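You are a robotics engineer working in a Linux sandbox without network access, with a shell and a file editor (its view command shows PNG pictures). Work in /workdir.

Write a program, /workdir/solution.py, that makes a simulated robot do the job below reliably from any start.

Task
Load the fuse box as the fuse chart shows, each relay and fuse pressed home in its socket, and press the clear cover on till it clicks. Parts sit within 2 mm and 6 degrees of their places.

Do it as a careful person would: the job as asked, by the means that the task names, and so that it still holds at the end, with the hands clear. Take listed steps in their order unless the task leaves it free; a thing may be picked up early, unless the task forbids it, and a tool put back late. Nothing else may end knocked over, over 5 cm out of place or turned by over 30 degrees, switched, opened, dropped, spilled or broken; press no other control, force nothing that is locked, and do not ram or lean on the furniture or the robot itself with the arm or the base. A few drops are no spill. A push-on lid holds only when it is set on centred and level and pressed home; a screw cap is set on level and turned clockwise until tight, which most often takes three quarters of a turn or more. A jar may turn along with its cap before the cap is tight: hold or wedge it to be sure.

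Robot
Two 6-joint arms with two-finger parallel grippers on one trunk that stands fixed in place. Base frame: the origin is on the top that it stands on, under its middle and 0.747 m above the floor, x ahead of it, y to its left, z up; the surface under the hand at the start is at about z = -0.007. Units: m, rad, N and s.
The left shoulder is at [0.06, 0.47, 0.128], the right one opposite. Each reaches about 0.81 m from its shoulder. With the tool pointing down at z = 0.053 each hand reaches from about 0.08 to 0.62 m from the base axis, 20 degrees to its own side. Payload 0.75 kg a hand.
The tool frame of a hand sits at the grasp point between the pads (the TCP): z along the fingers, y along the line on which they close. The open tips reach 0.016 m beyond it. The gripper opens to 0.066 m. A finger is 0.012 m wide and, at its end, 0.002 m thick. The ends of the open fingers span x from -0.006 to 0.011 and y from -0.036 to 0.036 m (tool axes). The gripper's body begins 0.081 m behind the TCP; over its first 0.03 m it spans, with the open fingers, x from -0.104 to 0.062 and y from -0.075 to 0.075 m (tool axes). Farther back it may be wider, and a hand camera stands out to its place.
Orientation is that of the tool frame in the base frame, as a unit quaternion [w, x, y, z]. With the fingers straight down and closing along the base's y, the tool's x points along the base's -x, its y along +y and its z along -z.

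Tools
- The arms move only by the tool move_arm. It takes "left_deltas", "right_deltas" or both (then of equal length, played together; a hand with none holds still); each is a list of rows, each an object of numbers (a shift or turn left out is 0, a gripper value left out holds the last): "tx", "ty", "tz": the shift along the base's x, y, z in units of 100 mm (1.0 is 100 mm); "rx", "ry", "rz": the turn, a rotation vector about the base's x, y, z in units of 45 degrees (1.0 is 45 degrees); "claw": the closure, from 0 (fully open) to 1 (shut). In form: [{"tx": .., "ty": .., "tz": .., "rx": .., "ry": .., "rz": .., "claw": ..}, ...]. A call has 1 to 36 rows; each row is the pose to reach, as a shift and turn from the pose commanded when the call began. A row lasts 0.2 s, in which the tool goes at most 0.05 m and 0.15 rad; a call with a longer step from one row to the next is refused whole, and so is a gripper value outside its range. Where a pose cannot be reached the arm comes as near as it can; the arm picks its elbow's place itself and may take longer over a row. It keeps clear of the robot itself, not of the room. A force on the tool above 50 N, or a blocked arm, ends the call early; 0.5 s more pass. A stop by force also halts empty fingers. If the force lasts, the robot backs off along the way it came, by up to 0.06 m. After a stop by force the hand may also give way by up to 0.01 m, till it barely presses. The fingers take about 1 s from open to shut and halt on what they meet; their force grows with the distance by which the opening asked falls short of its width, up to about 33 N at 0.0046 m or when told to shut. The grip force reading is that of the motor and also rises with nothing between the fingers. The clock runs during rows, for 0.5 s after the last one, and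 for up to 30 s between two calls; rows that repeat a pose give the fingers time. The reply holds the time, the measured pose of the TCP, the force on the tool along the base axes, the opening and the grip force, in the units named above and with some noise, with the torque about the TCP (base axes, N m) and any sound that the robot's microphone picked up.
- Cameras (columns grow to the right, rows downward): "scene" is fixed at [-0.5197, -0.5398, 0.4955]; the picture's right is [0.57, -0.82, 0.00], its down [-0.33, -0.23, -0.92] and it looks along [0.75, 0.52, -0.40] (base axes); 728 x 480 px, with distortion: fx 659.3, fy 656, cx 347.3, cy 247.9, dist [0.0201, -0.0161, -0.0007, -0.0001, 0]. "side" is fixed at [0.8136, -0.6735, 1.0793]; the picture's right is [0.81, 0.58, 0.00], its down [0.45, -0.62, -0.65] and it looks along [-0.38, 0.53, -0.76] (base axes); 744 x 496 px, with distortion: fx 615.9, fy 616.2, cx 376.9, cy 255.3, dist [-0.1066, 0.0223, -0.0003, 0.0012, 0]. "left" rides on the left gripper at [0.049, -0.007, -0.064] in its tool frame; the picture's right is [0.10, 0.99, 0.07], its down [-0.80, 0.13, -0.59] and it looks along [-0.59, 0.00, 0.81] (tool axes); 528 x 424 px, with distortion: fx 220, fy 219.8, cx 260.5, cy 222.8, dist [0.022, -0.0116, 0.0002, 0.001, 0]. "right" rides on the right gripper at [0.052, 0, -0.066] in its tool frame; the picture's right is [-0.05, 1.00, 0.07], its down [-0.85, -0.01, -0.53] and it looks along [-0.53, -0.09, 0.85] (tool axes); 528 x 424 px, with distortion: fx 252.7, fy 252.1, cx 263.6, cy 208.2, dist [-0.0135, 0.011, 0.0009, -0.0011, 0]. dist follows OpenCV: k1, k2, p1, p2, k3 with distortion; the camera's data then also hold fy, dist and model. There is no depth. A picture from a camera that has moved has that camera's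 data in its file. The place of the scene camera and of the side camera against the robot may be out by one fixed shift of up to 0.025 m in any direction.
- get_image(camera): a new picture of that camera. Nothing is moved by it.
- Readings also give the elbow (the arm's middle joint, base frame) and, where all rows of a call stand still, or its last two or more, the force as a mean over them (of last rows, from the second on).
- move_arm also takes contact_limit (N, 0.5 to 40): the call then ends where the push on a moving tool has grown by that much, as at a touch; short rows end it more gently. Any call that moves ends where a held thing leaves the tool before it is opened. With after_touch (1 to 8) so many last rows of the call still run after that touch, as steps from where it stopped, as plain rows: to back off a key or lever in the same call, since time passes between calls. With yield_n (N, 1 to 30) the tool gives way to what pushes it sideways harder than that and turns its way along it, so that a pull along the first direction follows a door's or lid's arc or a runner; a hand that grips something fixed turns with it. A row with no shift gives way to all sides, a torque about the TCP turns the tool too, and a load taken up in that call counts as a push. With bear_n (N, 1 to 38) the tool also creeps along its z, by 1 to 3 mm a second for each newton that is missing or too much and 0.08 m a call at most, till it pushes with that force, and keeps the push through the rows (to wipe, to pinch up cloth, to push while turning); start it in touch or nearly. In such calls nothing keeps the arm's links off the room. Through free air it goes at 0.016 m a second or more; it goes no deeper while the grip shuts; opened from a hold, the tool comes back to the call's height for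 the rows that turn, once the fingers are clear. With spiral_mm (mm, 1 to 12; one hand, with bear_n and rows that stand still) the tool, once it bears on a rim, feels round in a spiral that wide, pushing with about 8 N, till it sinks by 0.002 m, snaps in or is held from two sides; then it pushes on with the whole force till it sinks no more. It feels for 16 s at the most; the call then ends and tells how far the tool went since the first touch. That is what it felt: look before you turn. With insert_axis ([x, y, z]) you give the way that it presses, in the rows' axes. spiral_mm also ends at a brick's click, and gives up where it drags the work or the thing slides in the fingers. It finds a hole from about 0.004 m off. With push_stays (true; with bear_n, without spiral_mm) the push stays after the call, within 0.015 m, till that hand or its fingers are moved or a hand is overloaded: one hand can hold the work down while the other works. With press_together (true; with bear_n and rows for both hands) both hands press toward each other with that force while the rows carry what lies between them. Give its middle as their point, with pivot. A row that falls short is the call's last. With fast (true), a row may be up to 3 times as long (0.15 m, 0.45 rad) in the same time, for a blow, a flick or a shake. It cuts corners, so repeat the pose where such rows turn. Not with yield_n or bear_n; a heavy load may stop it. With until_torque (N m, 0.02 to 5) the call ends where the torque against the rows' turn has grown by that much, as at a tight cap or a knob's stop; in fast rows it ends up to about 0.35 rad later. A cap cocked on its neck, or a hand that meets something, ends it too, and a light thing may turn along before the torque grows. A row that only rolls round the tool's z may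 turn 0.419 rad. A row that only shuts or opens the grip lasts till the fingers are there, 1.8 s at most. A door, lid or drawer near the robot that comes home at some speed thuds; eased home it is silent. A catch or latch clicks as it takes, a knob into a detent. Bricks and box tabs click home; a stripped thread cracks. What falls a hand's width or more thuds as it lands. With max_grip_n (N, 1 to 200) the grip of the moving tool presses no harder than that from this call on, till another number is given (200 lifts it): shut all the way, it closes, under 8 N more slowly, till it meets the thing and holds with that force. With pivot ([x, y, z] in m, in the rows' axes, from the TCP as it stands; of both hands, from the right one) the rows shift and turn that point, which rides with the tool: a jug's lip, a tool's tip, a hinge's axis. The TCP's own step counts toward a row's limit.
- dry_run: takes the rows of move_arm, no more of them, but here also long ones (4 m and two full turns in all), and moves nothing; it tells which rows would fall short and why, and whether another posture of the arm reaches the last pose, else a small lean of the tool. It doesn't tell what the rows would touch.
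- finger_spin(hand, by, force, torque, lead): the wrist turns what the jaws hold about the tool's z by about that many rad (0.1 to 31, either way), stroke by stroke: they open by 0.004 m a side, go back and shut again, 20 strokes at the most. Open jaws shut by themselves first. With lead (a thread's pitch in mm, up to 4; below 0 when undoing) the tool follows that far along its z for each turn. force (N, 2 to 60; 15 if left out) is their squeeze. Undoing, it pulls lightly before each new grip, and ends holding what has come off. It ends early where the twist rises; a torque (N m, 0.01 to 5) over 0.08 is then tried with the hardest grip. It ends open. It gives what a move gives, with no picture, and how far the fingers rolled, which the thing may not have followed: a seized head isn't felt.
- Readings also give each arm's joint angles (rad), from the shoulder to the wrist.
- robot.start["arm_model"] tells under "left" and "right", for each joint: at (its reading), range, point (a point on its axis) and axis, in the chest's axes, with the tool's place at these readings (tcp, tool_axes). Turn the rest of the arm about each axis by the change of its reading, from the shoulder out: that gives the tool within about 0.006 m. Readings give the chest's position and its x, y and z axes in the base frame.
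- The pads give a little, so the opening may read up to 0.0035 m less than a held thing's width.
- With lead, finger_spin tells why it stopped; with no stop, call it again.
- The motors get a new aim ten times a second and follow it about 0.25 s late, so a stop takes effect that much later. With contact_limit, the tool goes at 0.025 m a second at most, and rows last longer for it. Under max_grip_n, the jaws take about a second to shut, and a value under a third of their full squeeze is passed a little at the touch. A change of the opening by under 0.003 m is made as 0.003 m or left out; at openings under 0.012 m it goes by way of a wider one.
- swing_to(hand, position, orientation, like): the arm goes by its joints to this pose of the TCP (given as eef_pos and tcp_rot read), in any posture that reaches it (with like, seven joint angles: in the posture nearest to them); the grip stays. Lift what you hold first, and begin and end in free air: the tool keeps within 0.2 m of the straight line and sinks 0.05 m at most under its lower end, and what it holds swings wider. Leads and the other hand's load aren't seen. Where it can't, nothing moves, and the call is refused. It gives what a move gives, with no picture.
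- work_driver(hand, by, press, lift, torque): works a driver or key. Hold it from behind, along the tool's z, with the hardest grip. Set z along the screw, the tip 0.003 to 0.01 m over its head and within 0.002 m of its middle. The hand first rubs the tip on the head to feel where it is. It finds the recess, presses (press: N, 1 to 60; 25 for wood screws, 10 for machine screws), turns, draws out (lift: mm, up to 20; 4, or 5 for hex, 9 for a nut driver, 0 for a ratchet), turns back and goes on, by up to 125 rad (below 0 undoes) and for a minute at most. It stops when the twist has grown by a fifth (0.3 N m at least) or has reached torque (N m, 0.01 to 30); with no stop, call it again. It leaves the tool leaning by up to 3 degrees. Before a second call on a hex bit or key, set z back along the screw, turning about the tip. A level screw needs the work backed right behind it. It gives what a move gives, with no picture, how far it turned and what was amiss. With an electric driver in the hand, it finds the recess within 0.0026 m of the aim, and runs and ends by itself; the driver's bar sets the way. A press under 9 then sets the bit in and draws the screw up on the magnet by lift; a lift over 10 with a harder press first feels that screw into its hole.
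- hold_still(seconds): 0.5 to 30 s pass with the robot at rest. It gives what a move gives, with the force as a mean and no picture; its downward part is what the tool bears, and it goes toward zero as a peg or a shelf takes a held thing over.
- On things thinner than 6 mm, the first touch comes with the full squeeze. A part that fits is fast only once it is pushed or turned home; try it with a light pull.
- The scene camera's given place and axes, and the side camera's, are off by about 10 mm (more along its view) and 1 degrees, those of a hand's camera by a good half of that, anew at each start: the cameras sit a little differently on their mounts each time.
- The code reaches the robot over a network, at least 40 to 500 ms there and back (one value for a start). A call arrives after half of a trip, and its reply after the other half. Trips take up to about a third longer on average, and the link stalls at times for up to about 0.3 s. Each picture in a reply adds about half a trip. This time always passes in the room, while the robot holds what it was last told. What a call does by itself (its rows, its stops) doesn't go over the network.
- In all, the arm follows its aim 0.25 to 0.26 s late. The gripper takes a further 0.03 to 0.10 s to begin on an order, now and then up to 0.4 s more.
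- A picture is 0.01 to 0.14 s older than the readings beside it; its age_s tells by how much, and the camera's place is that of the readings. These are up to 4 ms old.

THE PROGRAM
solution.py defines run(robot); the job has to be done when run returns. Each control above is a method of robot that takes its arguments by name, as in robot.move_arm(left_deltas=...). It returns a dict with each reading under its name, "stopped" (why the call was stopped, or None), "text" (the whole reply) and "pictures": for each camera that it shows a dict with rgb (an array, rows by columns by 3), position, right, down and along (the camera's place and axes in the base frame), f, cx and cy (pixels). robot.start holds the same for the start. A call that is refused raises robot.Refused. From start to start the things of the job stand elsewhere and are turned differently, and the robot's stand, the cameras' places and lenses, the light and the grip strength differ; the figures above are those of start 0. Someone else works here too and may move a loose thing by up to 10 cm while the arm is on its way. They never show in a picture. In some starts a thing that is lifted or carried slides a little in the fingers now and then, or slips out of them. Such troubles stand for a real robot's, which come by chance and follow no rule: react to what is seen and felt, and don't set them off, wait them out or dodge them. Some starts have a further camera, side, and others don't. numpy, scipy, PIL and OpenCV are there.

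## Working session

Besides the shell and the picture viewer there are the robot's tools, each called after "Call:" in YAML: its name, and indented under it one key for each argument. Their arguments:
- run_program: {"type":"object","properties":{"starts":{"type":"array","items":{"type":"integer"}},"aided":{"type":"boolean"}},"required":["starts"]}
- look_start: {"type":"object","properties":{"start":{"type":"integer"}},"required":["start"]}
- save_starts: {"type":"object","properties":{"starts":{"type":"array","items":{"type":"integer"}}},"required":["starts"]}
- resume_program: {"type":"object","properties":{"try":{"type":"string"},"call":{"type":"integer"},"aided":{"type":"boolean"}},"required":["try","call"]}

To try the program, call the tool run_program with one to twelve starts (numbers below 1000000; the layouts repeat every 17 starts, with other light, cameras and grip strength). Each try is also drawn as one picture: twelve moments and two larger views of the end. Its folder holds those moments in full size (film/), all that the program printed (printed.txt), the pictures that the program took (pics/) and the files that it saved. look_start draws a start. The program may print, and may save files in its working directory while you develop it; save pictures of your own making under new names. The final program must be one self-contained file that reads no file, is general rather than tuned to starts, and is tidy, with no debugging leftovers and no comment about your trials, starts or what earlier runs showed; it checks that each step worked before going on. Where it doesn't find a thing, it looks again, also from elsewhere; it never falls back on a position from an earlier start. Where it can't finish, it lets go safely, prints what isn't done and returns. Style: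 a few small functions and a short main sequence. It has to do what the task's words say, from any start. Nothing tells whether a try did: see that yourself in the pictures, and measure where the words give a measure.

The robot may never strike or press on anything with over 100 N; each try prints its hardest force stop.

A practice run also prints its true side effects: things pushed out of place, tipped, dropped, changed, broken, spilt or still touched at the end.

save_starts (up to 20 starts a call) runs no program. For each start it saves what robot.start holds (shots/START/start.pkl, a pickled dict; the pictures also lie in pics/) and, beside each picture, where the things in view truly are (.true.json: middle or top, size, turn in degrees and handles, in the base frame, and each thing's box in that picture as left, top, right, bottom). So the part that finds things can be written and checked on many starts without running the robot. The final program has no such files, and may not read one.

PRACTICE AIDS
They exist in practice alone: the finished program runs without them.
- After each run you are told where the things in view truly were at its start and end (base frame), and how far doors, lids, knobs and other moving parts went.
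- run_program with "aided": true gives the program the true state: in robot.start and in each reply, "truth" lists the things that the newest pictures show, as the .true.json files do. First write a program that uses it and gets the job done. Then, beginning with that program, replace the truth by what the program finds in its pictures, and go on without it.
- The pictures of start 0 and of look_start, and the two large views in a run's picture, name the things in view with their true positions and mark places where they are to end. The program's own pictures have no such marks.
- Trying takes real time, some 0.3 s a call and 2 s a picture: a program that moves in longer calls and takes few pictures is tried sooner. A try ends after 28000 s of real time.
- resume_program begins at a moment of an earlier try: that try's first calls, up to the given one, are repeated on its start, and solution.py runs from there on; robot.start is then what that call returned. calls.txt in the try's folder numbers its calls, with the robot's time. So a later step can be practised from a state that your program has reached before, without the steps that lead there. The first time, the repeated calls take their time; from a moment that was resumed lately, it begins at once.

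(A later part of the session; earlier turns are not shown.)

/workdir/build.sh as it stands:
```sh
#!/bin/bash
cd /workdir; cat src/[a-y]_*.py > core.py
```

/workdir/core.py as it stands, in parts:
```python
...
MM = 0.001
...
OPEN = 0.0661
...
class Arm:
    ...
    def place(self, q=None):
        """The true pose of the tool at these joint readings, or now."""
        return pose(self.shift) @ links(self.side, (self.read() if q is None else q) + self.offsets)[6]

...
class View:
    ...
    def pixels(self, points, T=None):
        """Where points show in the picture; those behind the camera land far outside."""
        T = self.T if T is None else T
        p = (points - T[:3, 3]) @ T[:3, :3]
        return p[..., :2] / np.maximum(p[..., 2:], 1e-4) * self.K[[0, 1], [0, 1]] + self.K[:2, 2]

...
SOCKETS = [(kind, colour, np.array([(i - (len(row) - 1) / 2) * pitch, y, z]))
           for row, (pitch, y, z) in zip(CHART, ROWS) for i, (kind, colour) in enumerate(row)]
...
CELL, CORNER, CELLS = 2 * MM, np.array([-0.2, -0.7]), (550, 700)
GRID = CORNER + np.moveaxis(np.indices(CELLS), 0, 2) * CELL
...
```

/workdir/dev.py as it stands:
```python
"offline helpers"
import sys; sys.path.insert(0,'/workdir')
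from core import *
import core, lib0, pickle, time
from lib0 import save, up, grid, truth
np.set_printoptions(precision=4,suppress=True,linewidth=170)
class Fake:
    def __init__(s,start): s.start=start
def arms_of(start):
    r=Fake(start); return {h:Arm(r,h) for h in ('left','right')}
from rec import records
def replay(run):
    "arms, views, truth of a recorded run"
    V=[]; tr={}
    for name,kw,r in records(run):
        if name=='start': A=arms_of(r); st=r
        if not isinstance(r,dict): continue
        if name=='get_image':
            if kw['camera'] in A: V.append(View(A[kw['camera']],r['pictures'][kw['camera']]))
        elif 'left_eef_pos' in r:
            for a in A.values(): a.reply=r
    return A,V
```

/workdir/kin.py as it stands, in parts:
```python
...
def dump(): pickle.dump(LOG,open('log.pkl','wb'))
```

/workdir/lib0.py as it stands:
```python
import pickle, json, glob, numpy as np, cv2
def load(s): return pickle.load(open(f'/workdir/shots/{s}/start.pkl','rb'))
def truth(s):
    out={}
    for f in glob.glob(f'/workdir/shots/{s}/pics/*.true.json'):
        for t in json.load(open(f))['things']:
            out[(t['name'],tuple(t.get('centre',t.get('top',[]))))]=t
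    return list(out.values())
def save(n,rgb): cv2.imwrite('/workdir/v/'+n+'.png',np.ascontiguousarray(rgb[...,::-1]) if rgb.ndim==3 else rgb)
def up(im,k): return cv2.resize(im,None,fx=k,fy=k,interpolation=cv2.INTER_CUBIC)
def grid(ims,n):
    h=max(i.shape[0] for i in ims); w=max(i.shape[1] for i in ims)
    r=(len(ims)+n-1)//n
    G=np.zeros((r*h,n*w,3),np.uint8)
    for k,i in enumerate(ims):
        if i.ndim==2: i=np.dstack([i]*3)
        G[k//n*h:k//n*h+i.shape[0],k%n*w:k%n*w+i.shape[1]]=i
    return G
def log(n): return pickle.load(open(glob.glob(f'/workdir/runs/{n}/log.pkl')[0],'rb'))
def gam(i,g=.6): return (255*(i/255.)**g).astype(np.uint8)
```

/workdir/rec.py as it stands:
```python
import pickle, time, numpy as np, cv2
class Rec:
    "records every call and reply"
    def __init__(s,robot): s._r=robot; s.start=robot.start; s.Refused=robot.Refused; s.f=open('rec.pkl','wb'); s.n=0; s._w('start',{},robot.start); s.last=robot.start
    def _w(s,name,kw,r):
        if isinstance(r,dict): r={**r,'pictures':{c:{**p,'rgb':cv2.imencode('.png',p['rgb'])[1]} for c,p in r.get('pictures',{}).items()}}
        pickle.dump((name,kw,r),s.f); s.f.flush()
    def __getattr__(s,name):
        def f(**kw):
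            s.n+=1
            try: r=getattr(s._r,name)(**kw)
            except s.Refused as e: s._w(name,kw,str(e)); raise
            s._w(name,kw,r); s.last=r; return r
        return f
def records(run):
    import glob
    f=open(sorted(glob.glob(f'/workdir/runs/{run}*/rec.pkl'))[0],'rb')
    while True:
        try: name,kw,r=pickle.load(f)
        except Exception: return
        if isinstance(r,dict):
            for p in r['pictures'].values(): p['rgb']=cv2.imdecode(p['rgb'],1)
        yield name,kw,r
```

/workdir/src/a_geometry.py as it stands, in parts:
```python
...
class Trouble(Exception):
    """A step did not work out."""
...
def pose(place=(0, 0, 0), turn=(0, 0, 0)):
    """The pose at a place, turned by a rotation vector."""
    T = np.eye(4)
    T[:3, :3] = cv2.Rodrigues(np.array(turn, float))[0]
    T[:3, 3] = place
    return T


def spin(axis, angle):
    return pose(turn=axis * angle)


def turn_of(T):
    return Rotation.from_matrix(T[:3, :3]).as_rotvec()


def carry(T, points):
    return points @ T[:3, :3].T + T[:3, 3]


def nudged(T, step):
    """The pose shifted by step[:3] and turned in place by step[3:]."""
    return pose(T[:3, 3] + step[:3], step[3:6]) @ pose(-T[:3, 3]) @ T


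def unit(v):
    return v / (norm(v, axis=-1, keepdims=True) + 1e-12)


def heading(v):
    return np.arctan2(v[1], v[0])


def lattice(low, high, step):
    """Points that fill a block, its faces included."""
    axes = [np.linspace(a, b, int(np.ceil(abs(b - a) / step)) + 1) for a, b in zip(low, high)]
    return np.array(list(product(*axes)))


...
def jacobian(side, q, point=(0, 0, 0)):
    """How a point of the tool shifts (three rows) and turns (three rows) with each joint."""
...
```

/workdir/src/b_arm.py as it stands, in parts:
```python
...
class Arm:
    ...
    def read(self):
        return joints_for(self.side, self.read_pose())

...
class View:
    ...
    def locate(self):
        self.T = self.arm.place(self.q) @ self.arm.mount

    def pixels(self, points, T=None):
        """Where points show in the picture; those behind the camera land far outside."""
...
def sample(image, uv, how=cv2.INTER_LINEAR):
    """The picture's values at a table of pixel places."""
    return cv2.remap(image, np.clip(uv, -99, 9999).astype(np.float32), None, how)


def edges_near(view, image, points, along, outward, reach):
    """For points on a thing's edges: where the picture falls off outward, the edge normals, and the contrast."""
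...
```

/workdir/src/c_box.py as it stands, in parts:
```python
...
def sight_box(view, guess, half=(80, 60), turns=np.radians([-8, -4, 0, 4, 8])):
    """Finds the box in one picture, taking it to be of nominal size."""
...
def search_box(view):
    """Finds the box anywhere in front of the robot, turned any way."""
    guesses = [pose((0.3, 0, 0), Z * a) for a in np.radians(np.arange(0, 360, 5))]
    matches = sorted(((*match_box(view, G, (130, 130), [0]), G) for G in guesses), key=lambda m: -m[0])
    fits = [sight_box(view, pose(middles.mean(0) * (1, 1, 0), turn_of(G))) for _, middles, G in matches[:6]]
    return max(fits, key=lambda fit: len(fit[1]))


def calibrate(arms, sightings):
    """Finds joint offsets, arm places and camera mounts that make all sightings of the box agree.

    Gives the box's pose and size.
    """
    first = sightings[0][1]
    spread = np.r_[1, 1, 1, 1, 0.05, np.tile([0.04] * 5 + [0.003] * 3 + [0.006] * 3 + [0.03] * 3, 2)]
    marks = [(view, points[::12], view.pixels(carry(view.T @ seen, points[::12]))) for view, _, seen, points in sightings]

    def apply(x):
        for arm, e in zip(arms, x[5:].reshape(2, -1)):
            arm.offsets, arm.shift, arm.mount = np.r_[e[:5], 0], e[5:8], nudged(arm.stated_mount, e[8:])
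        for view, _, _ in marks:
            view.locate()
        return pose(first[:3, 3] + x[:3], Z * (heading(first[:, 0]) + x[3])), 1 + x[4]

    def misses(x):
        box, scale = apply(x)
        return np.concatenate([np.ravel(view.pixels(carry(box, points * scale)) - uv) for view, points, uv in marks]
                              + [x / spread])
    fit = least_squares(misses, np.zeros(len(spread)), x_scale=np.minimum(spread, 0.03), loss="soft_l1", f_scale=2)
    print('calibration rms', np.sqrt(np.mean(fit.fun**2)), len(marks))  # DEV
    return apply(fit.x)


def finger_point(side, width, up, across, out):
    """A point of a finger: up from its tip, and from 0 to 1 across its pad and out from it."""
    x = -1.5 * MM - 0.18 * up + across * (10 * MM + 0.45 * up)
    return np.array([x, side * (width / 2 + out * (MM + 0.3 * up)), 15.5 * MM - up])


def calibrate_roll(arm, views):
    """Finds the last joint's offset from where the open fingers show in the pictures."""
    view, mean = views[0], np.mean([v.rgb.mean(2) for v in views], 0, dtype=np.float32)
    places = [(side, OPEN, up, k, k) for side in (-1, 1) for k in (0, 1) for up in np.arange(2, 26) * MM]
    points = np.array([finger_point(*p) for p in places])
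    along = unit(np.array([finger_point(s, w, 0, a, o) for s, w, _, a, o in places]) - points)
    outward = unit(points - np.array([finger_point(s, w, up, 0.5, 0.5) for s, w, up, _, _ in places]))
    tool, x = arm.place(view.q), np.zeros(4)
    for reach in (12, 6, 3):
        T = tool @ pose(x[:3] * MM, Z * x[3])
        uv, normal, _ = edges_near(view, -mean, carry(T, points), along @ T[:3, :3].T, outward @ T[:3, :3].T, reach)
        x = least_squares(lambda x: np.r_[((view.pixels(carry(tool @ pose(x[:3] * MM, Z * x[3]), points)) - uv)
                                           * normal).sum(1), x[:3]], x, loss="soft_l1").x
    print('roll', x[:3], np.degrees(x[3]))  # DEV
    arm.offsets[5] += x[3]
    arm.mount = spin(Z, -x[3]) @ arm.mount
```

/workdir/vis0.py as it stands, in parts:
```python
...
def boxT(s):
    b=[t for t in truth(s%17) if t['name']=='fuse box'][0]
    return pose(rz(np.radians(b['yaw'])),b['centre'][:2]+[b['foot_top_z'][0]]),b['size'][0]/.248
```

```bash
cd /workdir && cat > t.py <<'E'
from dev import *
for st in (1,2,12,9,11):
    A,V,S,B,s=pickle.load(open('/tmp/s%d.pkl'%st,'rb'))
    marks=[(v,p[::12],v.pixels(carry(v.T@seen,p[::12]))) for v,_,seen,p in S]
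    print(st,np.round([np.sqrt(np.mean((v.pixels(carry(B,p*s))-uv)**2)) for v,p,uv in marks],1))
    marks=[m for m in marks if np.sqrt(np.mean((m[0].pixels(carry(B,m[1]*s))-m[2])**2))<2.5]
    for i,v in enumerate(V):
        v.g=jacobian(v.arm.side,v.q,np.array([-.02,0,-.1]))[2]; v.m=np.tanh((v.q-V[i-1].q)/.01)
    for mode in ('','g','m','s','f','t','gmsft'):
        def f(x):
            out=[]
            for v,p,uv in marks:
                e=x[7:].reshape(2,-1)[(v.arm.side+1)//2]
                q=v.q+np.r_[e[:5],0]+('g' in mode)*e[14:20]*v.g*[1,2,3,10,10,50]+('m' in mode)*e[20:26]*v.m+('s' in mode)*e[26:32]*np.tanh(v.g/.01)
                T=pose(e[5:8])@v.arm.place(q)@nudged(v.arm.mount,e[8:14])
                px=v.pixels(carry(nudged(B,x[:6]*[1,1,1,'t' in mode,'t' in mode,1]),p*(s+x[6])),T)
                if 'f' in mode: px=px+(px-v.K[:2,2])*e[32]+e[33:35]*230
                out.append((px-uv).ravel())
            return np.concatenate(out+[x*50])
        o=least_squares(f,np.zeros(77),x_scale=.01,max_nfev=6); e=o.x[7:].reshape(2,-1)*1e3
        print('  ',mode,np.sqrt(np.mean(o.fun**2)).round(3),{'g':e[:,14:20],'m':e[:,20:26],'s':e[:,26:32],'f':e[:,32:],'t':o.x[3:5]*1e3}.get(mode,np.zeros(0)).round(1).tolist())
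E
OMP_NUM_THREADS=1 python t.py
```

```text
1 [0.1 0.1 0.2 0.1 0.2 0.2 0.1 0.4 0.2 0.1 0.1 0.2 0.1 0.1 0.4 2.4 0.3 0.8 0.6 0.7 0.4 0.2 1.2 0.9 0.8 0.4]
    0.638 []
   g 0.587 [[0.0, 20.7, -1.1, 6.6, 1.1, -5.9], [0.0, -2.5, -3.7, 5.3, 6.7, -0.7]]
   m 0.591 [[-0.4, -0.4, -0.1, -0.6, 1.5, -1.8], [0.4, -1.1, -1.7, 0.2, -1.2, -0.9]]
   s 0.618 [[0.0, 0.6, 0.5, -1.8, -2.9, -3.8], [-0.0, -0.4, -0.0, -0.1, 0.4, 1.2]]
   f 0.63 [[18.3, -2.5, 12.5], [-3.3, -3.0, -1.1]]
   t 0.634 [9.5, -2.4]
   gmsft 0.518 []
2 [0.4 0.7 1.8 0.5 0.3 0.2 0.6 0.6 0.5 0.2 0.2 0.2 0.1 0.2 0.1 0.2 0.1 0.1 0.1 0.1 0.1 0.2 0.1 0.1]
    0.414 []
   g 0.397 [[-0.0, -0.6, -4.2, 1.3, 1.9, 0.9], [-0.0, 1.4, -3.3, 14.9, 14.8, 1.8]]
   m 0.366 [[0.2, -0.1, -0.0, 0.2, -0.2, 0.2], [-0.6, -1.7, -2.2, -0.7, -1.9, 0.1]]
   s 0.404 [[0.0, -0.3, 0.2, -0.1, -1.1, 0.4], [-0.0, -0.4, -0.3, -0.5, 0.7, 3.3]]
   f 0.399 [[-1.3, -3.1, -3.3], [-0.7, -7.1, 0.7]]
   t 0.41 [2.3, -5.0]
   gmsft 0.288 []
12 [0.2 0.1 0.1 0.1 0.2 0.1 0.1 0.2 0.2 0.3 0.2 0.1 0.1 0.1 0.2 0.5 0.5 0.4 0.3 0.4 8.7 0.3 1.  0.4 0.4]
    0.157 []
   g 0.136 [[-0.0, 4.9, 2.8, 5.9, 3.6, -1.5], [0.0, -2.1, 4.0, 1.9, -0.9, -0.7]]
   m 0.143 [[-0.1, 0.4, 0.9, 0.2, 0.7, -0.3], [0.0, -0.0, -0.6, 0.1, -0.5, 0.0]]
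   s 0.145 [[0.0, 3.4, -4.3, 0.3, 0.1, -1.5], [0.0, -0.6, 0.2, 0.8, -0.0, 0.1]]
   f 0.15 [[4.1, -0.9, 1.3], [-1.9, -1.6, -1.5]]
   t 0.153 [-5.3, -0.5]
   gmsft 0.09 []
9 [0.2 0.1 1.  0.3 0.1 0.1 0.1 0.2 0.2 0.3 0.2 0.4 0.3 0.2 0.3 0.1 0.2 0.2 0.1 0.1 0.2 0.2 0.2 0.2 0.1 0.2 0.1 0.2]
    0.271 []
   g 0.231 [[0.0, 1.9, -2.9, -2.0, -2.8, -2.8], [0.0, 9.4, 16.1, 4.3, -4.1, 5.0]]
   m 0.188 [[-0.1, -0.1, 0.2, 0.1, -0.2, -0.4], [-0.1, -1.9, -3.9, -0.8, -2.4, -0.6]]
   s 0.259 [[-0.0, 0.1, 0.0, -0.3, -0.7, -1.8], [0.0, -1.2, 0.6, 1.1, 0.1, 2.6]]
   f 0.257 [[-0.3, 2.3, -0.1], [-4.9, -3.7, -7.1]]
   t 0.27 [1.5, -2.3]
   gmsft 0.163 []
11 [0.1 0.2 0.3 0.3 0.1 0.2 0.3 0.4 0.2 0.5 0.2 0.4 0.2 0.4 0.4 0.2 0.2 0.2 0.1 0.1 0.2 0.2 0.2 0.7 0.4 0.2 0.2]
    0.288 []
   g 0.26 [[0.0, 7.3, 17.5, 4.7, -1.6, -0.7], [0.0, 5.2, 2.6, 7.9, 3.5, -2.9]]
   m 0.271 [[-0.1, 0.2, 0.3, 0.2, 0.4, 0.7], [0.1, 0.2, 0.6, 0.3, -0.0, 1.0]]
   s 0.28 [[-0.0, 0.0, 0.5, 0.9, 0.1, -2.2], [0.0, 0.4, 0.1, 0.3, 0.4, -1.4]]
   f 0.267 [[7.2, -4.1, 0.2], [-2.5, -4.8, -2.8]]
   t 0.284 [-5.5, -0.2]
   gmsft 0.188 []
```

```bash
cd /workdir && cat > t.py <<'E'
from dev import *
for st in (1,2,12,9,11):
    A,V,S,B,s=pickle.load(open('/tmp/s%d.pkl'%st,'rb'))
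    res={id(v):np.sqrt(np.mean((v.pixels(carry(B,p[::12]*s))-v.pixels(carry(v.T@seen,p[::12])))**2)) for v,_,seen,p in S}
    i=0; out=[]
    for name,kw,r in records('008_start%d'%st):
        if name=='get_image':
            v=V[i]; i+=1; v.arm.reply=last; d=inv(v.arm.place())@v.arm.place(v.q)
            if id(v) in res: out.append((round(res[id(v)],1),round(norm(d[:3,3])*1e3,1),r['pictures'][kw['camera']]['age_s'],round(v.q[2],2)))
        else: last=r
    print(st,' '.join('%.1f/%.1f/%.2f/%.1f'%o for o in sorted(out,reverse=True)))
E
OMP_NUM_THREADS=1 python t.py
```

```text
1 2.4/0.4/0.12/0.4 1.2/0.5/0.12/0.4 0.9/0.5/0.11/0.7 0.8/0.5/0.13/1.9 0.8/0.3/0.12/1.4 0.7/0.5/0.13/0.6 0.6/0.3/0.12/1.9 0.4/0.3/0.13/0.3 0.4/0.3/0.11/1.1 0.4/0.3/0.11/0.3 0.4/0.1/0.13/1.2 0.3/0.4/0.12/1.8 0.2/0.6/0.11/0.6 0.2/0.5/0.13/1.9 0.2/0.5/0.13/0.5 0.2/0.5/0.12/1.1 0.2/0.5/0.11/1.0 0.2/0.3/0.13/0.5 0.1/0.7/0.13/0.3 0.1/0.7/0.13/0.6 0.1/0.6/0.13/1.0 0.1/0.6/0.12/1.7 0.1/0.5/0.11/1.8 0.1/0.4/0.11/1.8 0.1/0.3/0.13/1.1 0.1/0.2/0.13/1.8
2 1.8/0.5/0.03/0.4 0.7/1.8/0.02/0.5 0.6/0.5/0.03/1.7 0.6/0.4/0.05/0.9 0.5/1.0/0.04/0.6 0.5/0.5/0.04/1.8 0.4/0.3/0.03/1.1 0.3/0.5/0.04/0.6 0.2/1.0/0.03/0.4 0.2/0.5/0.04/1.7 0.2/0.4/0.05/1.1 0.2/0.4/0.04/0.9 0.2/0.4/0.04/0.4 0.2/0.4/0.02/0.4 0.2/0.3/0.02/1.0 0.1/0.5/0.04/1.8 0.1/0.5/0.03/0.3 0.1/0.5/0.01/1.9 0.1/0.4/0.03/1.3 0.1/0.4/0.03/1.0 0.1/0.4/0.02/1.8 0.1/0.3/0.04/0.8 0.1/0.3/0.03/0.8 0.1/0.3/0.03/1.8
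12 8.7/0.4/0.05/0.3 1.0/0.6/0.02/0.5 0.5/0.5/0.04/0.5 0.5/0.3/0.03/1.8 0.4/0.4/0.04/1.6 0.4/0.3/0.03/0.8 0.4/0.2/0.03/0.8 0.4/0.1/0.05/0.8 0.3/0.7/0.04/1.6 0.3/0.3/0.04/1.6 0.3/0.2/0.05/2.1 0.2/0.9/0.05/0.8 0.2/0.8/0.02/0.6 0.2/0.5/0.03/0.9 0.2/0.4/0.04/0.5 0.2/0.2/0.05/1.1 0.2/0.2/0.04/1.1 0.1/0.8/0.05/2.1 0.1/0.6/0.05/1.7 0.1/0.6/0.03/2.2 0.1/0.4/0.02/1.6 0.1/0.3/0.05/0.5 0.1/0.3/0.04/1.4 0.1/0.2/0.02/1.8 0.1/0.1/0.05/1.3
9 1.0/0.2/0.03/0.2 0.4/0.7/0.04/0.6 0.3/0.5/0.05/0.9 0.3/0.4/0.04/0.5 0.3/0.3/0.05/0.9 0.3/0.2/0.02/0.7 0.2/0.8/0.05/1.5 0.2/0.6/0.05/1.6 0.2/0.6/0.03/0.6 0.2/0.5/0.05/1.0 0.2/0.5/0.02/1.6 0.2/0.4/0.03/0.8 0.2/0.4/0.02/1.7 0.2/0.3/0.04/1.8 0.2/0.3/0.04/0.4 0.2/0.3/0.04/0.5 0.2/0.3/0.03/0.7 0.2/0.3/0.03/1.6 0.2/0.2/0.04/0.3 0.1/0.4/0.05/0.4 0.1/0.4/0.05/1.4 0.1/0.4/0.05/1.7 0.1/0.4/0.04/0.7 0.1/0.4/0.03/0.6 0.1/0.4/0.02/1.8 0.1/0.3/0.05/0.5 0.1/0.3/0.04/0.9 0.1/0.3/0.04/1.0
11 0.7/0.5/0.03/0.3 0.5/0.2/0.02/1.5 0.4/0.6/0.05/0.3 0.4/0.6/0.04/0.3 0.4/0.5/0.02/0.5 0.4/0.5/0.02/0.5 0.4/0.3/0.04/1.0 0.3/0.7/0.04/1.8 0.3/0.7/0.03/1.5 0.3/0.6/0.03/1.5 0.2/0.7/0.03/0.5 0.2/0.6/0.03/1.8 0.2/0.6/0.03/1.5 0.2/0.5/0.04/0.3 0.2/0.5/0.04/1.0 0.2/0.5/0.03/0.7 0.2/0.5/0.03/1.6 0.2/0.5/0.02/0.6 0.2/0.4/0.04/0.5 0.2/0.4/0.04/0.4 0.2/0.4/0.04/1.8 0.2/0.4/0.03/0.8 0.2/0.4/0.01/0.4 0.1/0.6/0.04/1.2 0.1/0.6/0.04/1.8 0.1/0.5/0.03/0.4 0.1/0.4/0.04/0.5
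```

```bash
cd /workdir && python - <<'E'
s=open('src/c_box.py').read()
i=s.index('def calibrate(arms'); j=s.index('def finger_point'); k=s.index('def calibrate_roll')
s=s[:i]+'''def calibrate(arms, views, guess):
    """Finds the joint offsets, arm places and camera mounts that make all pictures of the box agree.

    Gives the box's pose and its size against the nominal one.
    """
    sightings = [(view, *sight_box(view, guess)) for view in views]
    marks = [(view, points[::12], view.pixels(carry(T, points[::12]))) for view, T, points in sightings if len(points) > 330]
    spread = np.r_[1, 1, 1, 1, 0.05, np.tile([0.04] * 5 + [0.003] * 3 + [0.006] * 3 + [0.03] * 3, 2)]

    def misses(x):
        for arm, e in zip(arms, x[5:].reshape(2, -1)):
            arm.offsets, arm.shift, arm.mount = np.r_[e[:5], 0], e[5:8], nudged(arm.stated_mount, e[8:])
        box = nudged(guess, np.r_[x[:3], 0, 0, x[3]])
        return [np.ravel(view.locate().pixels(carry(box, points * (1 + x[4]))) - uv) for view, points, uv in marks]

    x = np.zeros(len(spread))
    for limit in (2, 0.7, 0.7):
        if min(sum(view.arm is arm for view, _, _ in marks) for arm in arms) < 6:
            raise Trouble("the box was not seen well enough")
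        x = least_squares(lambda x: np.concatenate(misses(x) + [x / spread / 2]), x,
                          x_scale=np.minimum(spread, 0.03), loss="soft_l1", f_scale=limit).x
        marks = [mark for mark, miss in zip(marks, misses(x)) if np.sqrt(np.mean(miss**2)) < limit]
    print('calibration rms', np.concatenate(misses(x)).std().round(2), len(marks))  # DEV
    return nudged(guess, np.r_[x[:3], 0, 0, x[3]]), 1 + x[4]


'''+s[j:k]+'''def calibrate_roll(arm, views):
    """Finds the last joint's offset from where the open fingers show in the pictures."""
    view = views[0].locate()
    dark = -np.sqrt(np.percentile([v.rgb.mean(2, dtype=np.float32) for v in views], 85, axis=0)).astype(np.float32)
    places = [(side, OPEN, up, k, k) for side in (-1, 1) for k in (0, 1) for up in np.arange(2, 26) * MM]
    points = np.array([finger_point(*p) for p in places])
    along = unit(np.array([finger_point(s, w, 0, a, o) for s, w, _, a, o in places]) - points)
    outward = unit(points - np.array([finger_point(s, w, up, 0.5, 0.5) for s, w, up, _, _ in places]))
    tool = arm.place(view.q)

    def contrast(roll):
        inner, outer = sample(dark, view.pixels(carry(tool @ spin(Z, roll), points + outward * [[[-MM]], [[MM]]])))
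        return np.mean(inner - outer)

    T = tool @ spin(Z, max(np.arange(-0.25, 0.25, 0.01), key=contrast))
    uv, normal, _ = edges_near(view, dark, carry(T, points), along @ T[:3, :3].T, outward @ T[:3, :3].T, 4)
    x = least_squares(lambda x: np.r_[((view.pixels(carry(T @ pose(x[:3] * MM, Z * x[3]), points)) - uv) * normal).sum(1),
                                      x[:3]], np.zeros(4), loss="soft_l1").x
    roll = turn_of(inv(tool) @ T)[2] + x[3]
    print('roll', x[:3].round(1), np.degrees(roll).round(1))  # DEV
    arm.offsets[5] += roll
    arm.mount = spin(Z, -roll) @ arm.mount
    for view in views:
        view.locate()


'''
open('src/c_box.py','w').write(s)
s=open('src/b_arm.py').read()
s=s.replace("""        self.T = self.arm.place(self.q) @ self.arm.mount
""","""        self.T = self.arm.place(self.q) @ self.arm.mount
        return self
""")
open('src/b_arm.py','w').write(s)
E
./build.sh
cat > prep.py <<'E'
from dev import *
for st in (1,2,5,6,7,8,9,11,12,15):
    A,V=replay('008_start%d'%st)
    B,pts=search_box(V[9]); V=[v for v in V if np.isfinite(v.q).all()]
    B=pose(B[:3,3]*(1,1,0),Z*heading(B[:,0]))
    B,s=calibrate(list(A.values()),V,B); print(st,B[:3,3],round(s*248,1),truth(st)[0]['size'][0],truth(st)[0]['centre'],truth(st)[0]['foot_top_z'])
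    for a in A.values(): calibrate_roll(a,[v for v in V if v.arm is a])
    pickle.dump((A,V,B,s),open('/tmp/s%d.pkl'%st,'wb'))
E
OMP_NUM_THREADS=1 python prep.py | paste - - - -
cat > t.py <<'E'
from dev import *
ims=[]
for st in (1,5,6,9,12,15):
    A,V,B,s=pickle.load(open('/tmp/s%d.pkl'%st,'rb'))
    P=np.dstack([GRID,np.full(CELLS,B[2,3]+.004)])[50:480,50:650]; I=[]
    for a in A.values():
        W=[v for v in V if v.arm is a]; m=np.percentile([v.rgb.max(2) for v in W],85,axis=0)>70; m=cv2.erode(m.astype(np.uint8),np.ones((7,7))); 
        for v in W:
            uv=v.pixels(P); c=sample(v.rgb,uv).astype(np.float32); c[(sample(m,uv)<1)|(unit(v.T[:3,3]-P)[...,2]<.6)]=np.nan; I.append(c)
    I=np.sort(np.array(I),0); n=np.isfinite(I).sum(0)
    ims.append(up(np.nan_to_num(np.take_along_axis(I,(n//2)[None],0)[0]).astype(np.uint8)[::-1,::-1],1.5))
save('a',grid(ims,2))
E
OMP_NUM_THREADS=1 python t.py
```

```text
calibration rms 0.2 23	1 [ 0.2682 -0.0327 -0.0038] 232.5 0.232 [0.269, -0.03, 0.017] [-0.003, 0.038]	roll [-0.1  0.5 -1.3] 2.5	roll [ 0.2  0.3 -0.9] 2.7
calibration rms 0.22 20	2 [ 0.2973  0.0262 -0.0029] 234.4 0.234 [0.304, 0.022, 0.016] [-0.004, 0.037]	roll [-0.3 -0.2 -1.7] 3.5	roll [-0.2  0.1 -0.8] 2.8
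calibration rms 0.16 25	5 [ 0.2773 -0.0086 -0.0013] 230.3 0.23 [0.275, -0.009, 0.019] [-0.001, 0.04]	roll [-0.4  0.2 -0.1] 1.1	roll [ 0.7  0.1 -0.5] -2.8
calibration rms 0.17 25	6 [ 0.2984 -0.0135 -0.0002] 246.2 0.246 [0.3, -0.012, 0.021] [0.0, 0.043]	roll [-0.   0.3 -0.3] 1.4	roll [ 0.3 -0.  -0.9] 0.8
calibration rms 0.21 22	7 [0.3088 0.0219 0.0002] 242.3 0.242 [0.307, 0.024, 0.021] [0.0, 0.042]	roll [-0.   0.2 -1.2] 2.3	roll [ 0.2 -0.2 -0.8] -2.9
calibration rms 0.2 23	8 [ 0.3102  0.0246 -0.0029] 267.2 0.267 [0.309, 0.024, 0.02] [-0.003, 0.044]	roll [-0.2 -0.1 -0.6] -0.5	roll [ 0.1  0.4 -1.8] -1.4
calibration rms 0.16 27	9 [ 0.3651  0.019  -0.0075] 238.7 0.238 [0.368, 0.018, 0.013] [-0.008, 0.034]	roll [-0.4  0.7 -0. ] 3.1	roll [ 0.1  0.7 -0.8] -2.3
calibration rms 0.24 26	11 [ 0.3795 -0.0293 -0.0016] 253.2 0.253 [0.383, -0.031, 0.021] [-0.002, 0.043]	roll [ 0.   0.1 -1.5] 0.4	roll [-0.2  0.5  0.2] -1.8
calibration rms 0.16 24	12 [ 0.2445  0.0902 -0.0028] 248.4 0.248 [0.243, 0.087, 0.02] [-0.002, 0.041]	roll [ 0.3 -0.3 -0.3] 2.7	roll [-0.6  0.2  0.4] -2.0
calibration rms 0.18 25	15 [ 0.2256 -0.092  -0.0022] 240.8 0.241 [0.222, -0.09, 0.019] [-0.002, 0.04]	roll [-0.5 -0.2 -0.5] -2.3	roll [0.4 1.1 0.3] 3.3
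```

View /workdir/v/a.png

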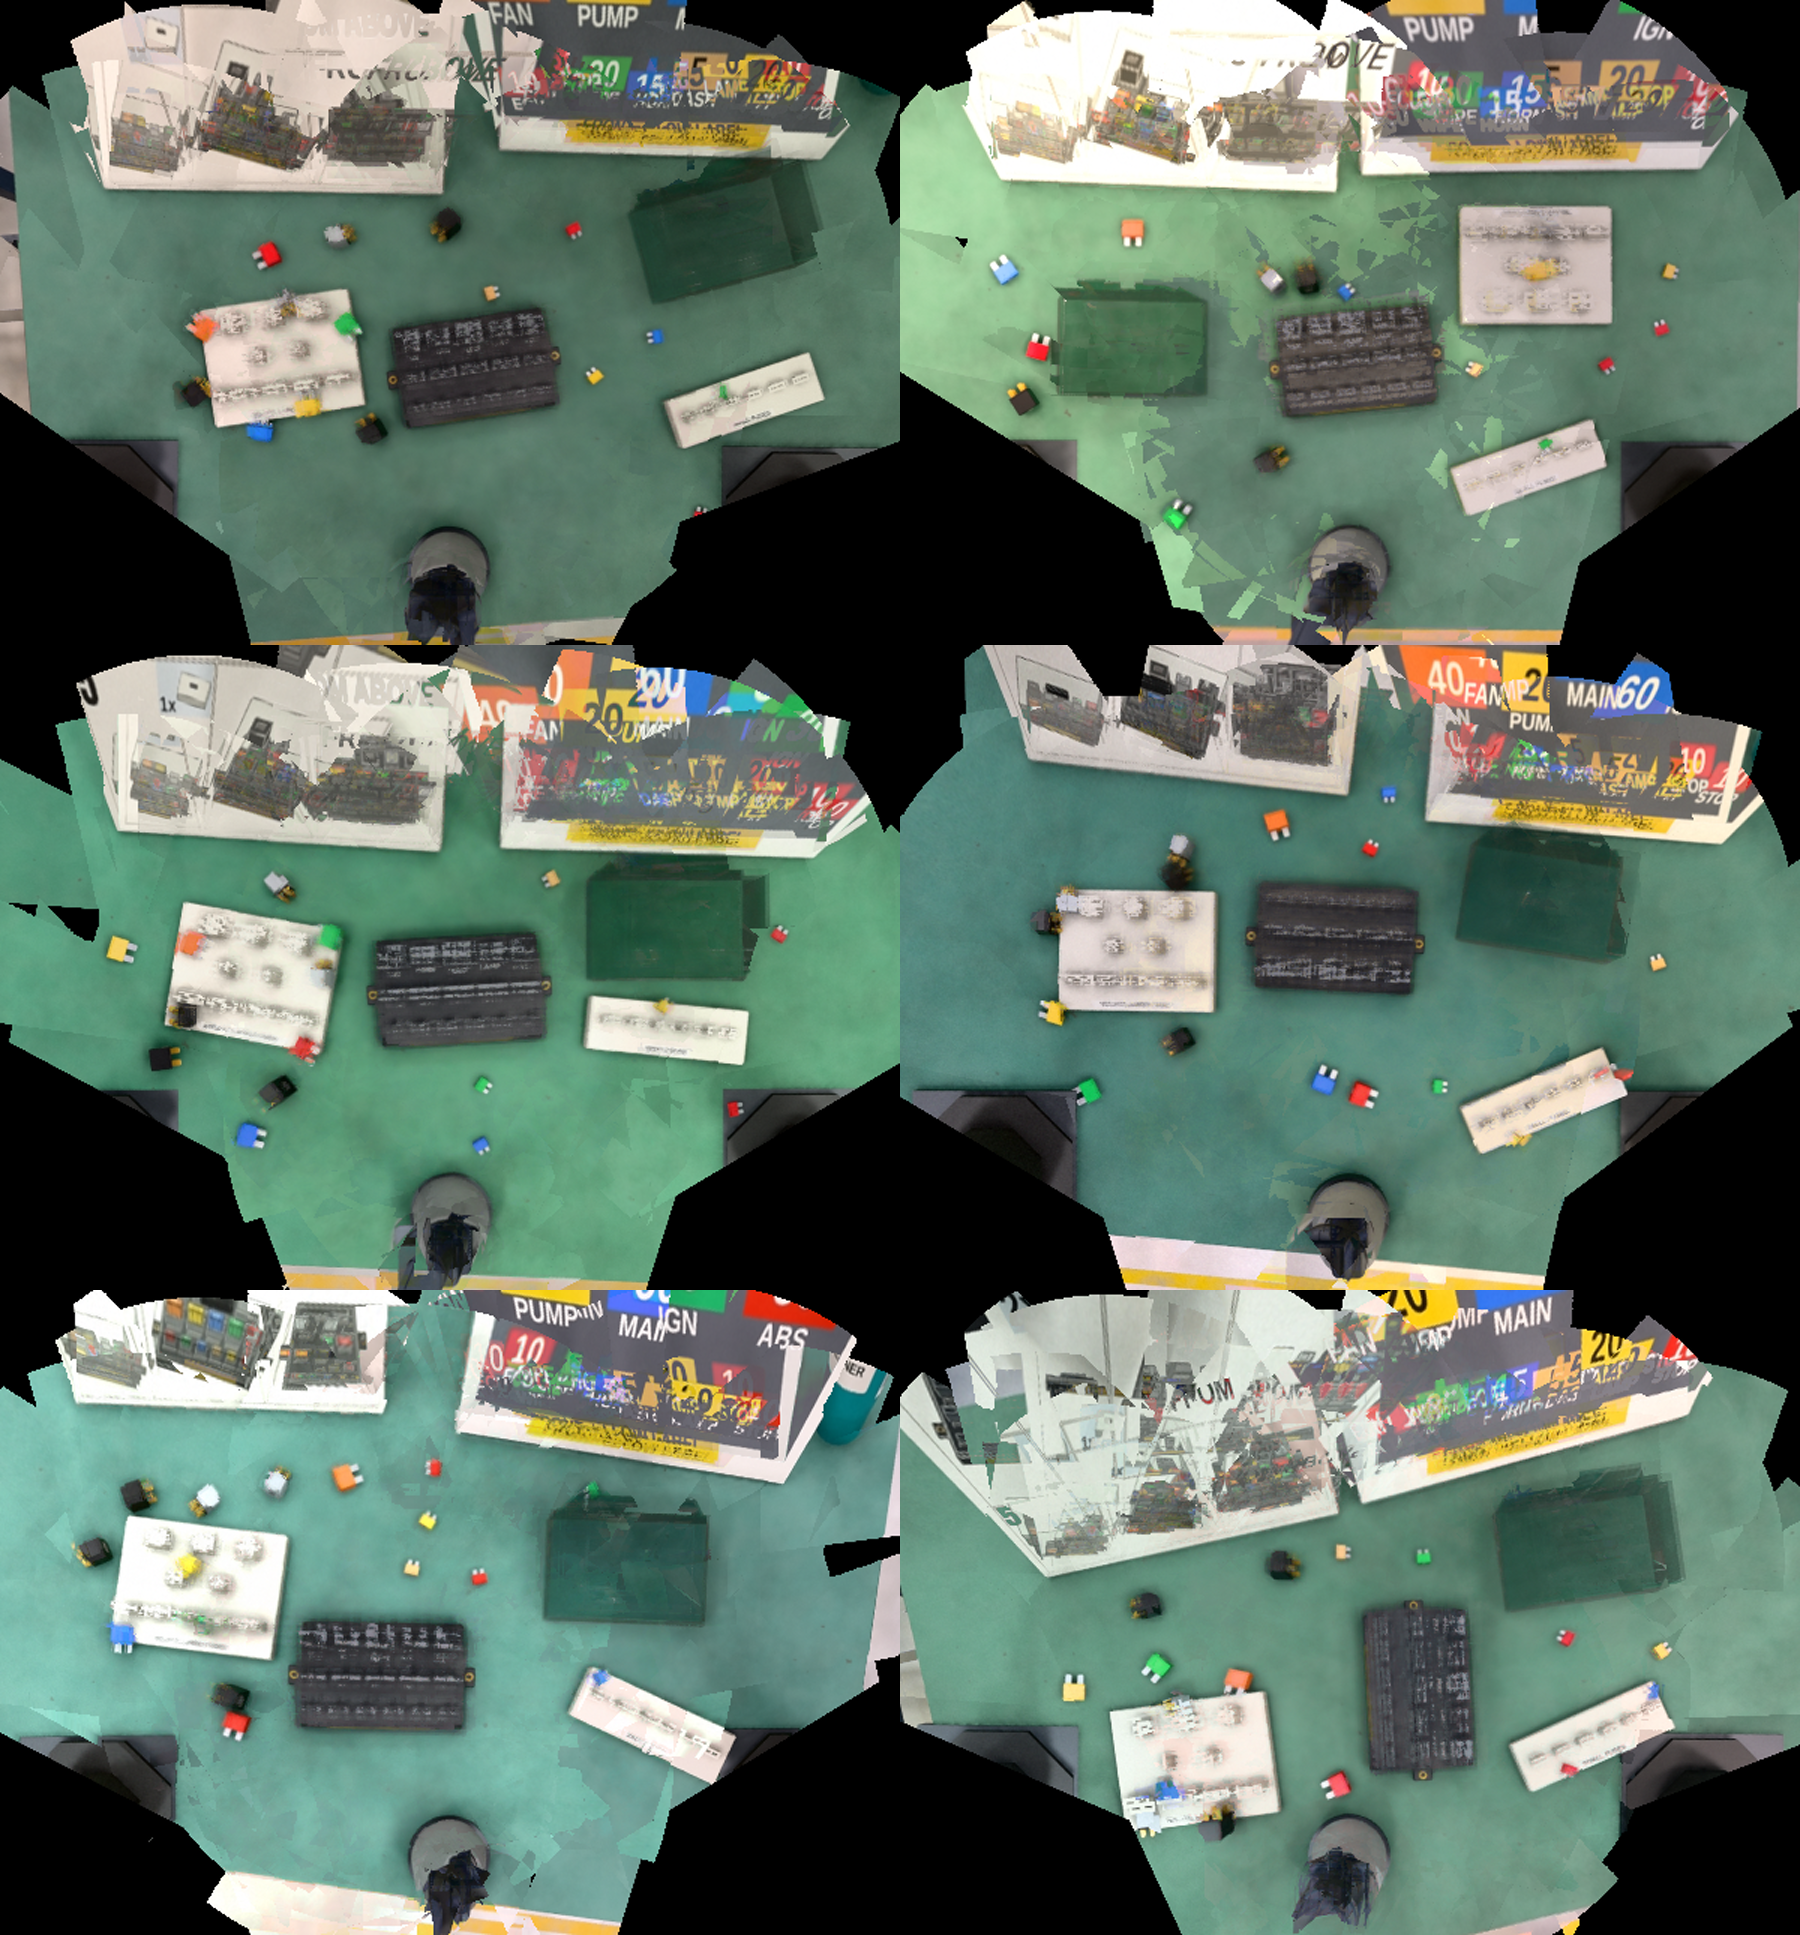

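```bash
cd /workdir && cat > t.py <<'E'
from dev import *
for st in (1,2,5,6,7,8,9,11,12,15):
    A,V,B,s=pickle.load(open('/tmp/s%d.pkl'%st,'rb'))
    P=np.dstack([GRID,np.full(CELLS,B[2,3])])[140:340:3,150:550:3]
    tops=carry(B,np.array([m+(x,y,0) for k,c,m in SOCKETS[:5] for x in(-6,0,6) for y in (0,)])*MM*s)
    for a in A.values():
        W=[v for v in V if v.arm is a]; m=np.percentile([v.rgb.max(2) for v in W],85,axis=0)>70; m=cv2.erode(m.astype(np.uint8),np.ones((7,7))); T=[];G=[];Wh=[]
        for v in W:
            uv=v.pixels(P); c=sample(v.rgb,uv)[sample(m,uv)>0].astype(float); g=c[(c[:,1]>1.2*c[:,0])&(c[:,1]>70)]; T.append(np.median(g,0)); Wh.append(c[c[:,0]>1.7*T[-1][0]])
            uv=v.pixels(tops)[None]; c=sample(v.rgb,uv)[sample(m,uv)>0]
            if len(c)>8: G.append(np.median(c,0))
        print(st,a.name[0],'table',np.median(T,0),np.std(T,0).round(),'socket',np.median(G,0),np.std(G,0).round(),'white',np.median(np.vstack(Wh),0),np.array(T)[:12,1].astype(int))
E
OMP_NUM_THREADS=1 python t.py
```

```text
1 l table [ 80. 112.  97.] [5. 6. 6.] socket [134. 129. 136.] [7. 7. 7.] white [214. 192. 182.] [116 118 109 109 100 109 126 117 111 107 116 112]
1 r table [ 79.5 111.   92. ] [4. 6. 5.] socket [120. 122. 121.] [10. 10. 10.] white [204. 198. 180.] [114 105 109 100 104 119 108 110  97 112 105 116]
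2 l table [ 81. 112. 104.] [4. 5. 5.] socket [133. 128. 144.] [6. 7. 7.] white [231. 210. 211.] [107 107 109 114 110 126 114 117 114 111 115 117]
2 r table [ 86. 118. 106.] [ 9. 12. 11.] socket [147. 142. 150.] [3. 4. 3.] white [235. 219. 206.] [118 121 119 107 120 125 118 116  75 116 114 111]
5 l table [131. 175. 131.] [14. 17. 13.] socket [214. 201. 193.] [11. 10. 10.] white [255. 254. 230.] [175 167 183 175 181 204 168 122 190 171 174 192]
5 r table [ 89. 119. 101.] [6. 7. 7.] socket [138. 134. 142.] [6. 5. 6.] white [199. 183. 179.] [122 119 109 117 118 137 119 117 105 121 112 110]
6 l table [ 77. 134. 106.] [6. 8. 7.] socket [147. 148. 157.] [8. 8. 8.] white [213. 205. 194.] [131 128 141 133 135 150 136 146 134 133 140 148]
6 r table [ 84. 140. 107.] [13. 18. 15.] socket [139.25 147.5  147.75] [10. 10. 10.] white [219. 220. 205.] [152 136 146 115 131 144 139  93  90 127 152 117]
7 l table [103. 152. 127.] [ 8. 11.  9.] socket [156. 158. 165.] [8. 8. 9.] white [225. 219. 210.] [156 149 139 139 153 152 164 172 159 144 174 147]
7 r table [ 99.  155.5 130. ] [13. 19. 16.] socket [152. 157. 167.] [8. 8. 9.] white [221. 221. 210.] [161 169 138  94 168 154 157 167 121 157 152 141]
8 l table [ 70. 126. 101.] [13. 18. 15.] socket [131. 140. 158.] [16. 16. 18.] white [194. 194. 197.] [136 129 104 100 108 137 135  99 105 105 142 144]
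8 r table [ 83.5 140.  104.5] [18. 23. 18.] socket [162. 170. 172.] [14. 15. 14.] white [235. 229. 214.] [166 150 111 120 135 151 149  88 100 145 117 105]
9 l table [ 73. 119. 110.] [4. 6. 5.] socket [132. 132. 144.] [8. 7. 8.] white [204. 193. 190.] [112 121 117 105 120 124 119 124 121 127 119 122]
9 r table [ 93.5 132.5 112.5] [13. 14. 12.] socket [154.  146.5 141.5] [6. 6. 5.] white [240. 220. 193.] [134 132 124 117 137 134 124 128  76 122 133 114]
11 l table [ 95. 135.  87.] [12. 16. 12.] socket [157. 144. 138.] [8. 7. 7.] white [240. 214. 182.] [135 130 106 141 135 147 135 136 133 135 143 146]
11 r table [ 80.5 129.   83. ] [14. 17. 14.] socket [122. 124. 126.] [ 9. 10. 10.] white [199. 194. 176.] [127 129 139  79 140 134 129 131  83 123 127 112]
12 l table [107. 165. 151.] [6. 8. 7.] socket [152. 160. 166.] [ 9.  9. 10.] white [253. 253. 248.] [165 161 170 176 168 175 171 157 164 164 182 162]
12 r table [100. 142. 134.] [14. 16. 16.] socket [147.  143.  155.5] [25. 24. 25.] white [238. 220. 212.] [151 142 142 138 149 152 133 132  87 136 146 142]
15 l table [ 92. 138. 117.] [5. 7. 7.] socket [146.75 159.5  166.75] [7. 8. 8.] white [223. 231. 220.] [136 135 136 144 142 137 146 149 141 144 141 137]
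15 r table [ 96.5 131.  113. ] [12. 13. 12.] socket [160.  151.  160.5] [10.  9. 10.] white [245. 221. 210.] [135 128 127 109 129 128 118 132  90 136 138 130]
```

```bash
cd /workdir && cat >> dev.py <<'E'
NAMES=[k+' '+c for k,c,_ in SOCKETS]
def true_parts(st,B):
    tr=truth(st%17); b=[t for t in tr if t['name']=='fuse box'][0]
    G=B@inv(pose(b['centre'][:2]+[b['foot_top_z'][0]],Z*np.radians(b['yaw'])))
    return [(t['name'].split()[0],carry(G,np.array(t['centre'])),t['yaw'],t['tilt']) for t in tr if t is not b]
E
cat > t.py <<'E'
from dev import *
ims=[]
for st in (1,2,5,6,8,9,11,12):
    A,V,B,s=pickle.load(open('/tmp/s%d.pkl'%st,'rb'))
    tops=carry(B,np.array([m+(x,y,0) for k,c,m in SOCKETS[:5] for x in(-6,0,6) for y in (0,)])*MM*s)
    P=np.array([c+lattice((-18,-18,0),(18,18,0),2)*MM for _,c,_,_ in true_parts(st,B)])
    for a in A.values():
        W=[v for v in V if v.arm is a]; m=np.percentile([v.rgb.max(2) for v in W],85,axis=0)>70; m=cv2.erode(m.astype(np.uint8),np.ones((7,7))); C=[];G=[]
        for v in W:
            uv=v.pixels(P); g=cv2.morphologyEx(v.rgb,cv2.MORPH_GRADIENT,np.ones((3,3))).max(2); C.append(sample(v.rgb,uv)[(sample(m,uv)>0)&(sample(g,uv)<35)].astype(float))
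            uv=v.pixels(tops)[None]; c=sample(v.rgb,uv)[sample(m,uv)>0]
            if len(c)>8: G.append(np.median(c,0))
        C=np.vstack(C)/np.median(G,0)*(145,148,155); n=C.max(1)+15
        x=(C[:,0]-.5*C[:,1]-.5*C[:,2])/n; y=.866*(C[:,1]-C[:,2])/n
        im=np.full((400,400,3),60,np.uint8)
        for r in (50,100,150,200): cv2.circle(im,(200,200),r,(0,0,0))
        for an in np.radians(np.arange(0,360,30)): cv2.line(im,(200,200),(int(200+200*np.cos(an)),int(200+200*np.sin(an))),(0,0,0))
        im[np.int32(200-y*200),np.int32(200+x*200)]=np.clip(C,0,255); cv2.putText(im,'%d%s'%(st,a.name[0]),(5,25),0,.8,(255,255,255),2); ims.append(im)
save('a',grid(ims,4))
E
OMP_NUM_THREADS=1 python t.py
```

```text
(no output)
```

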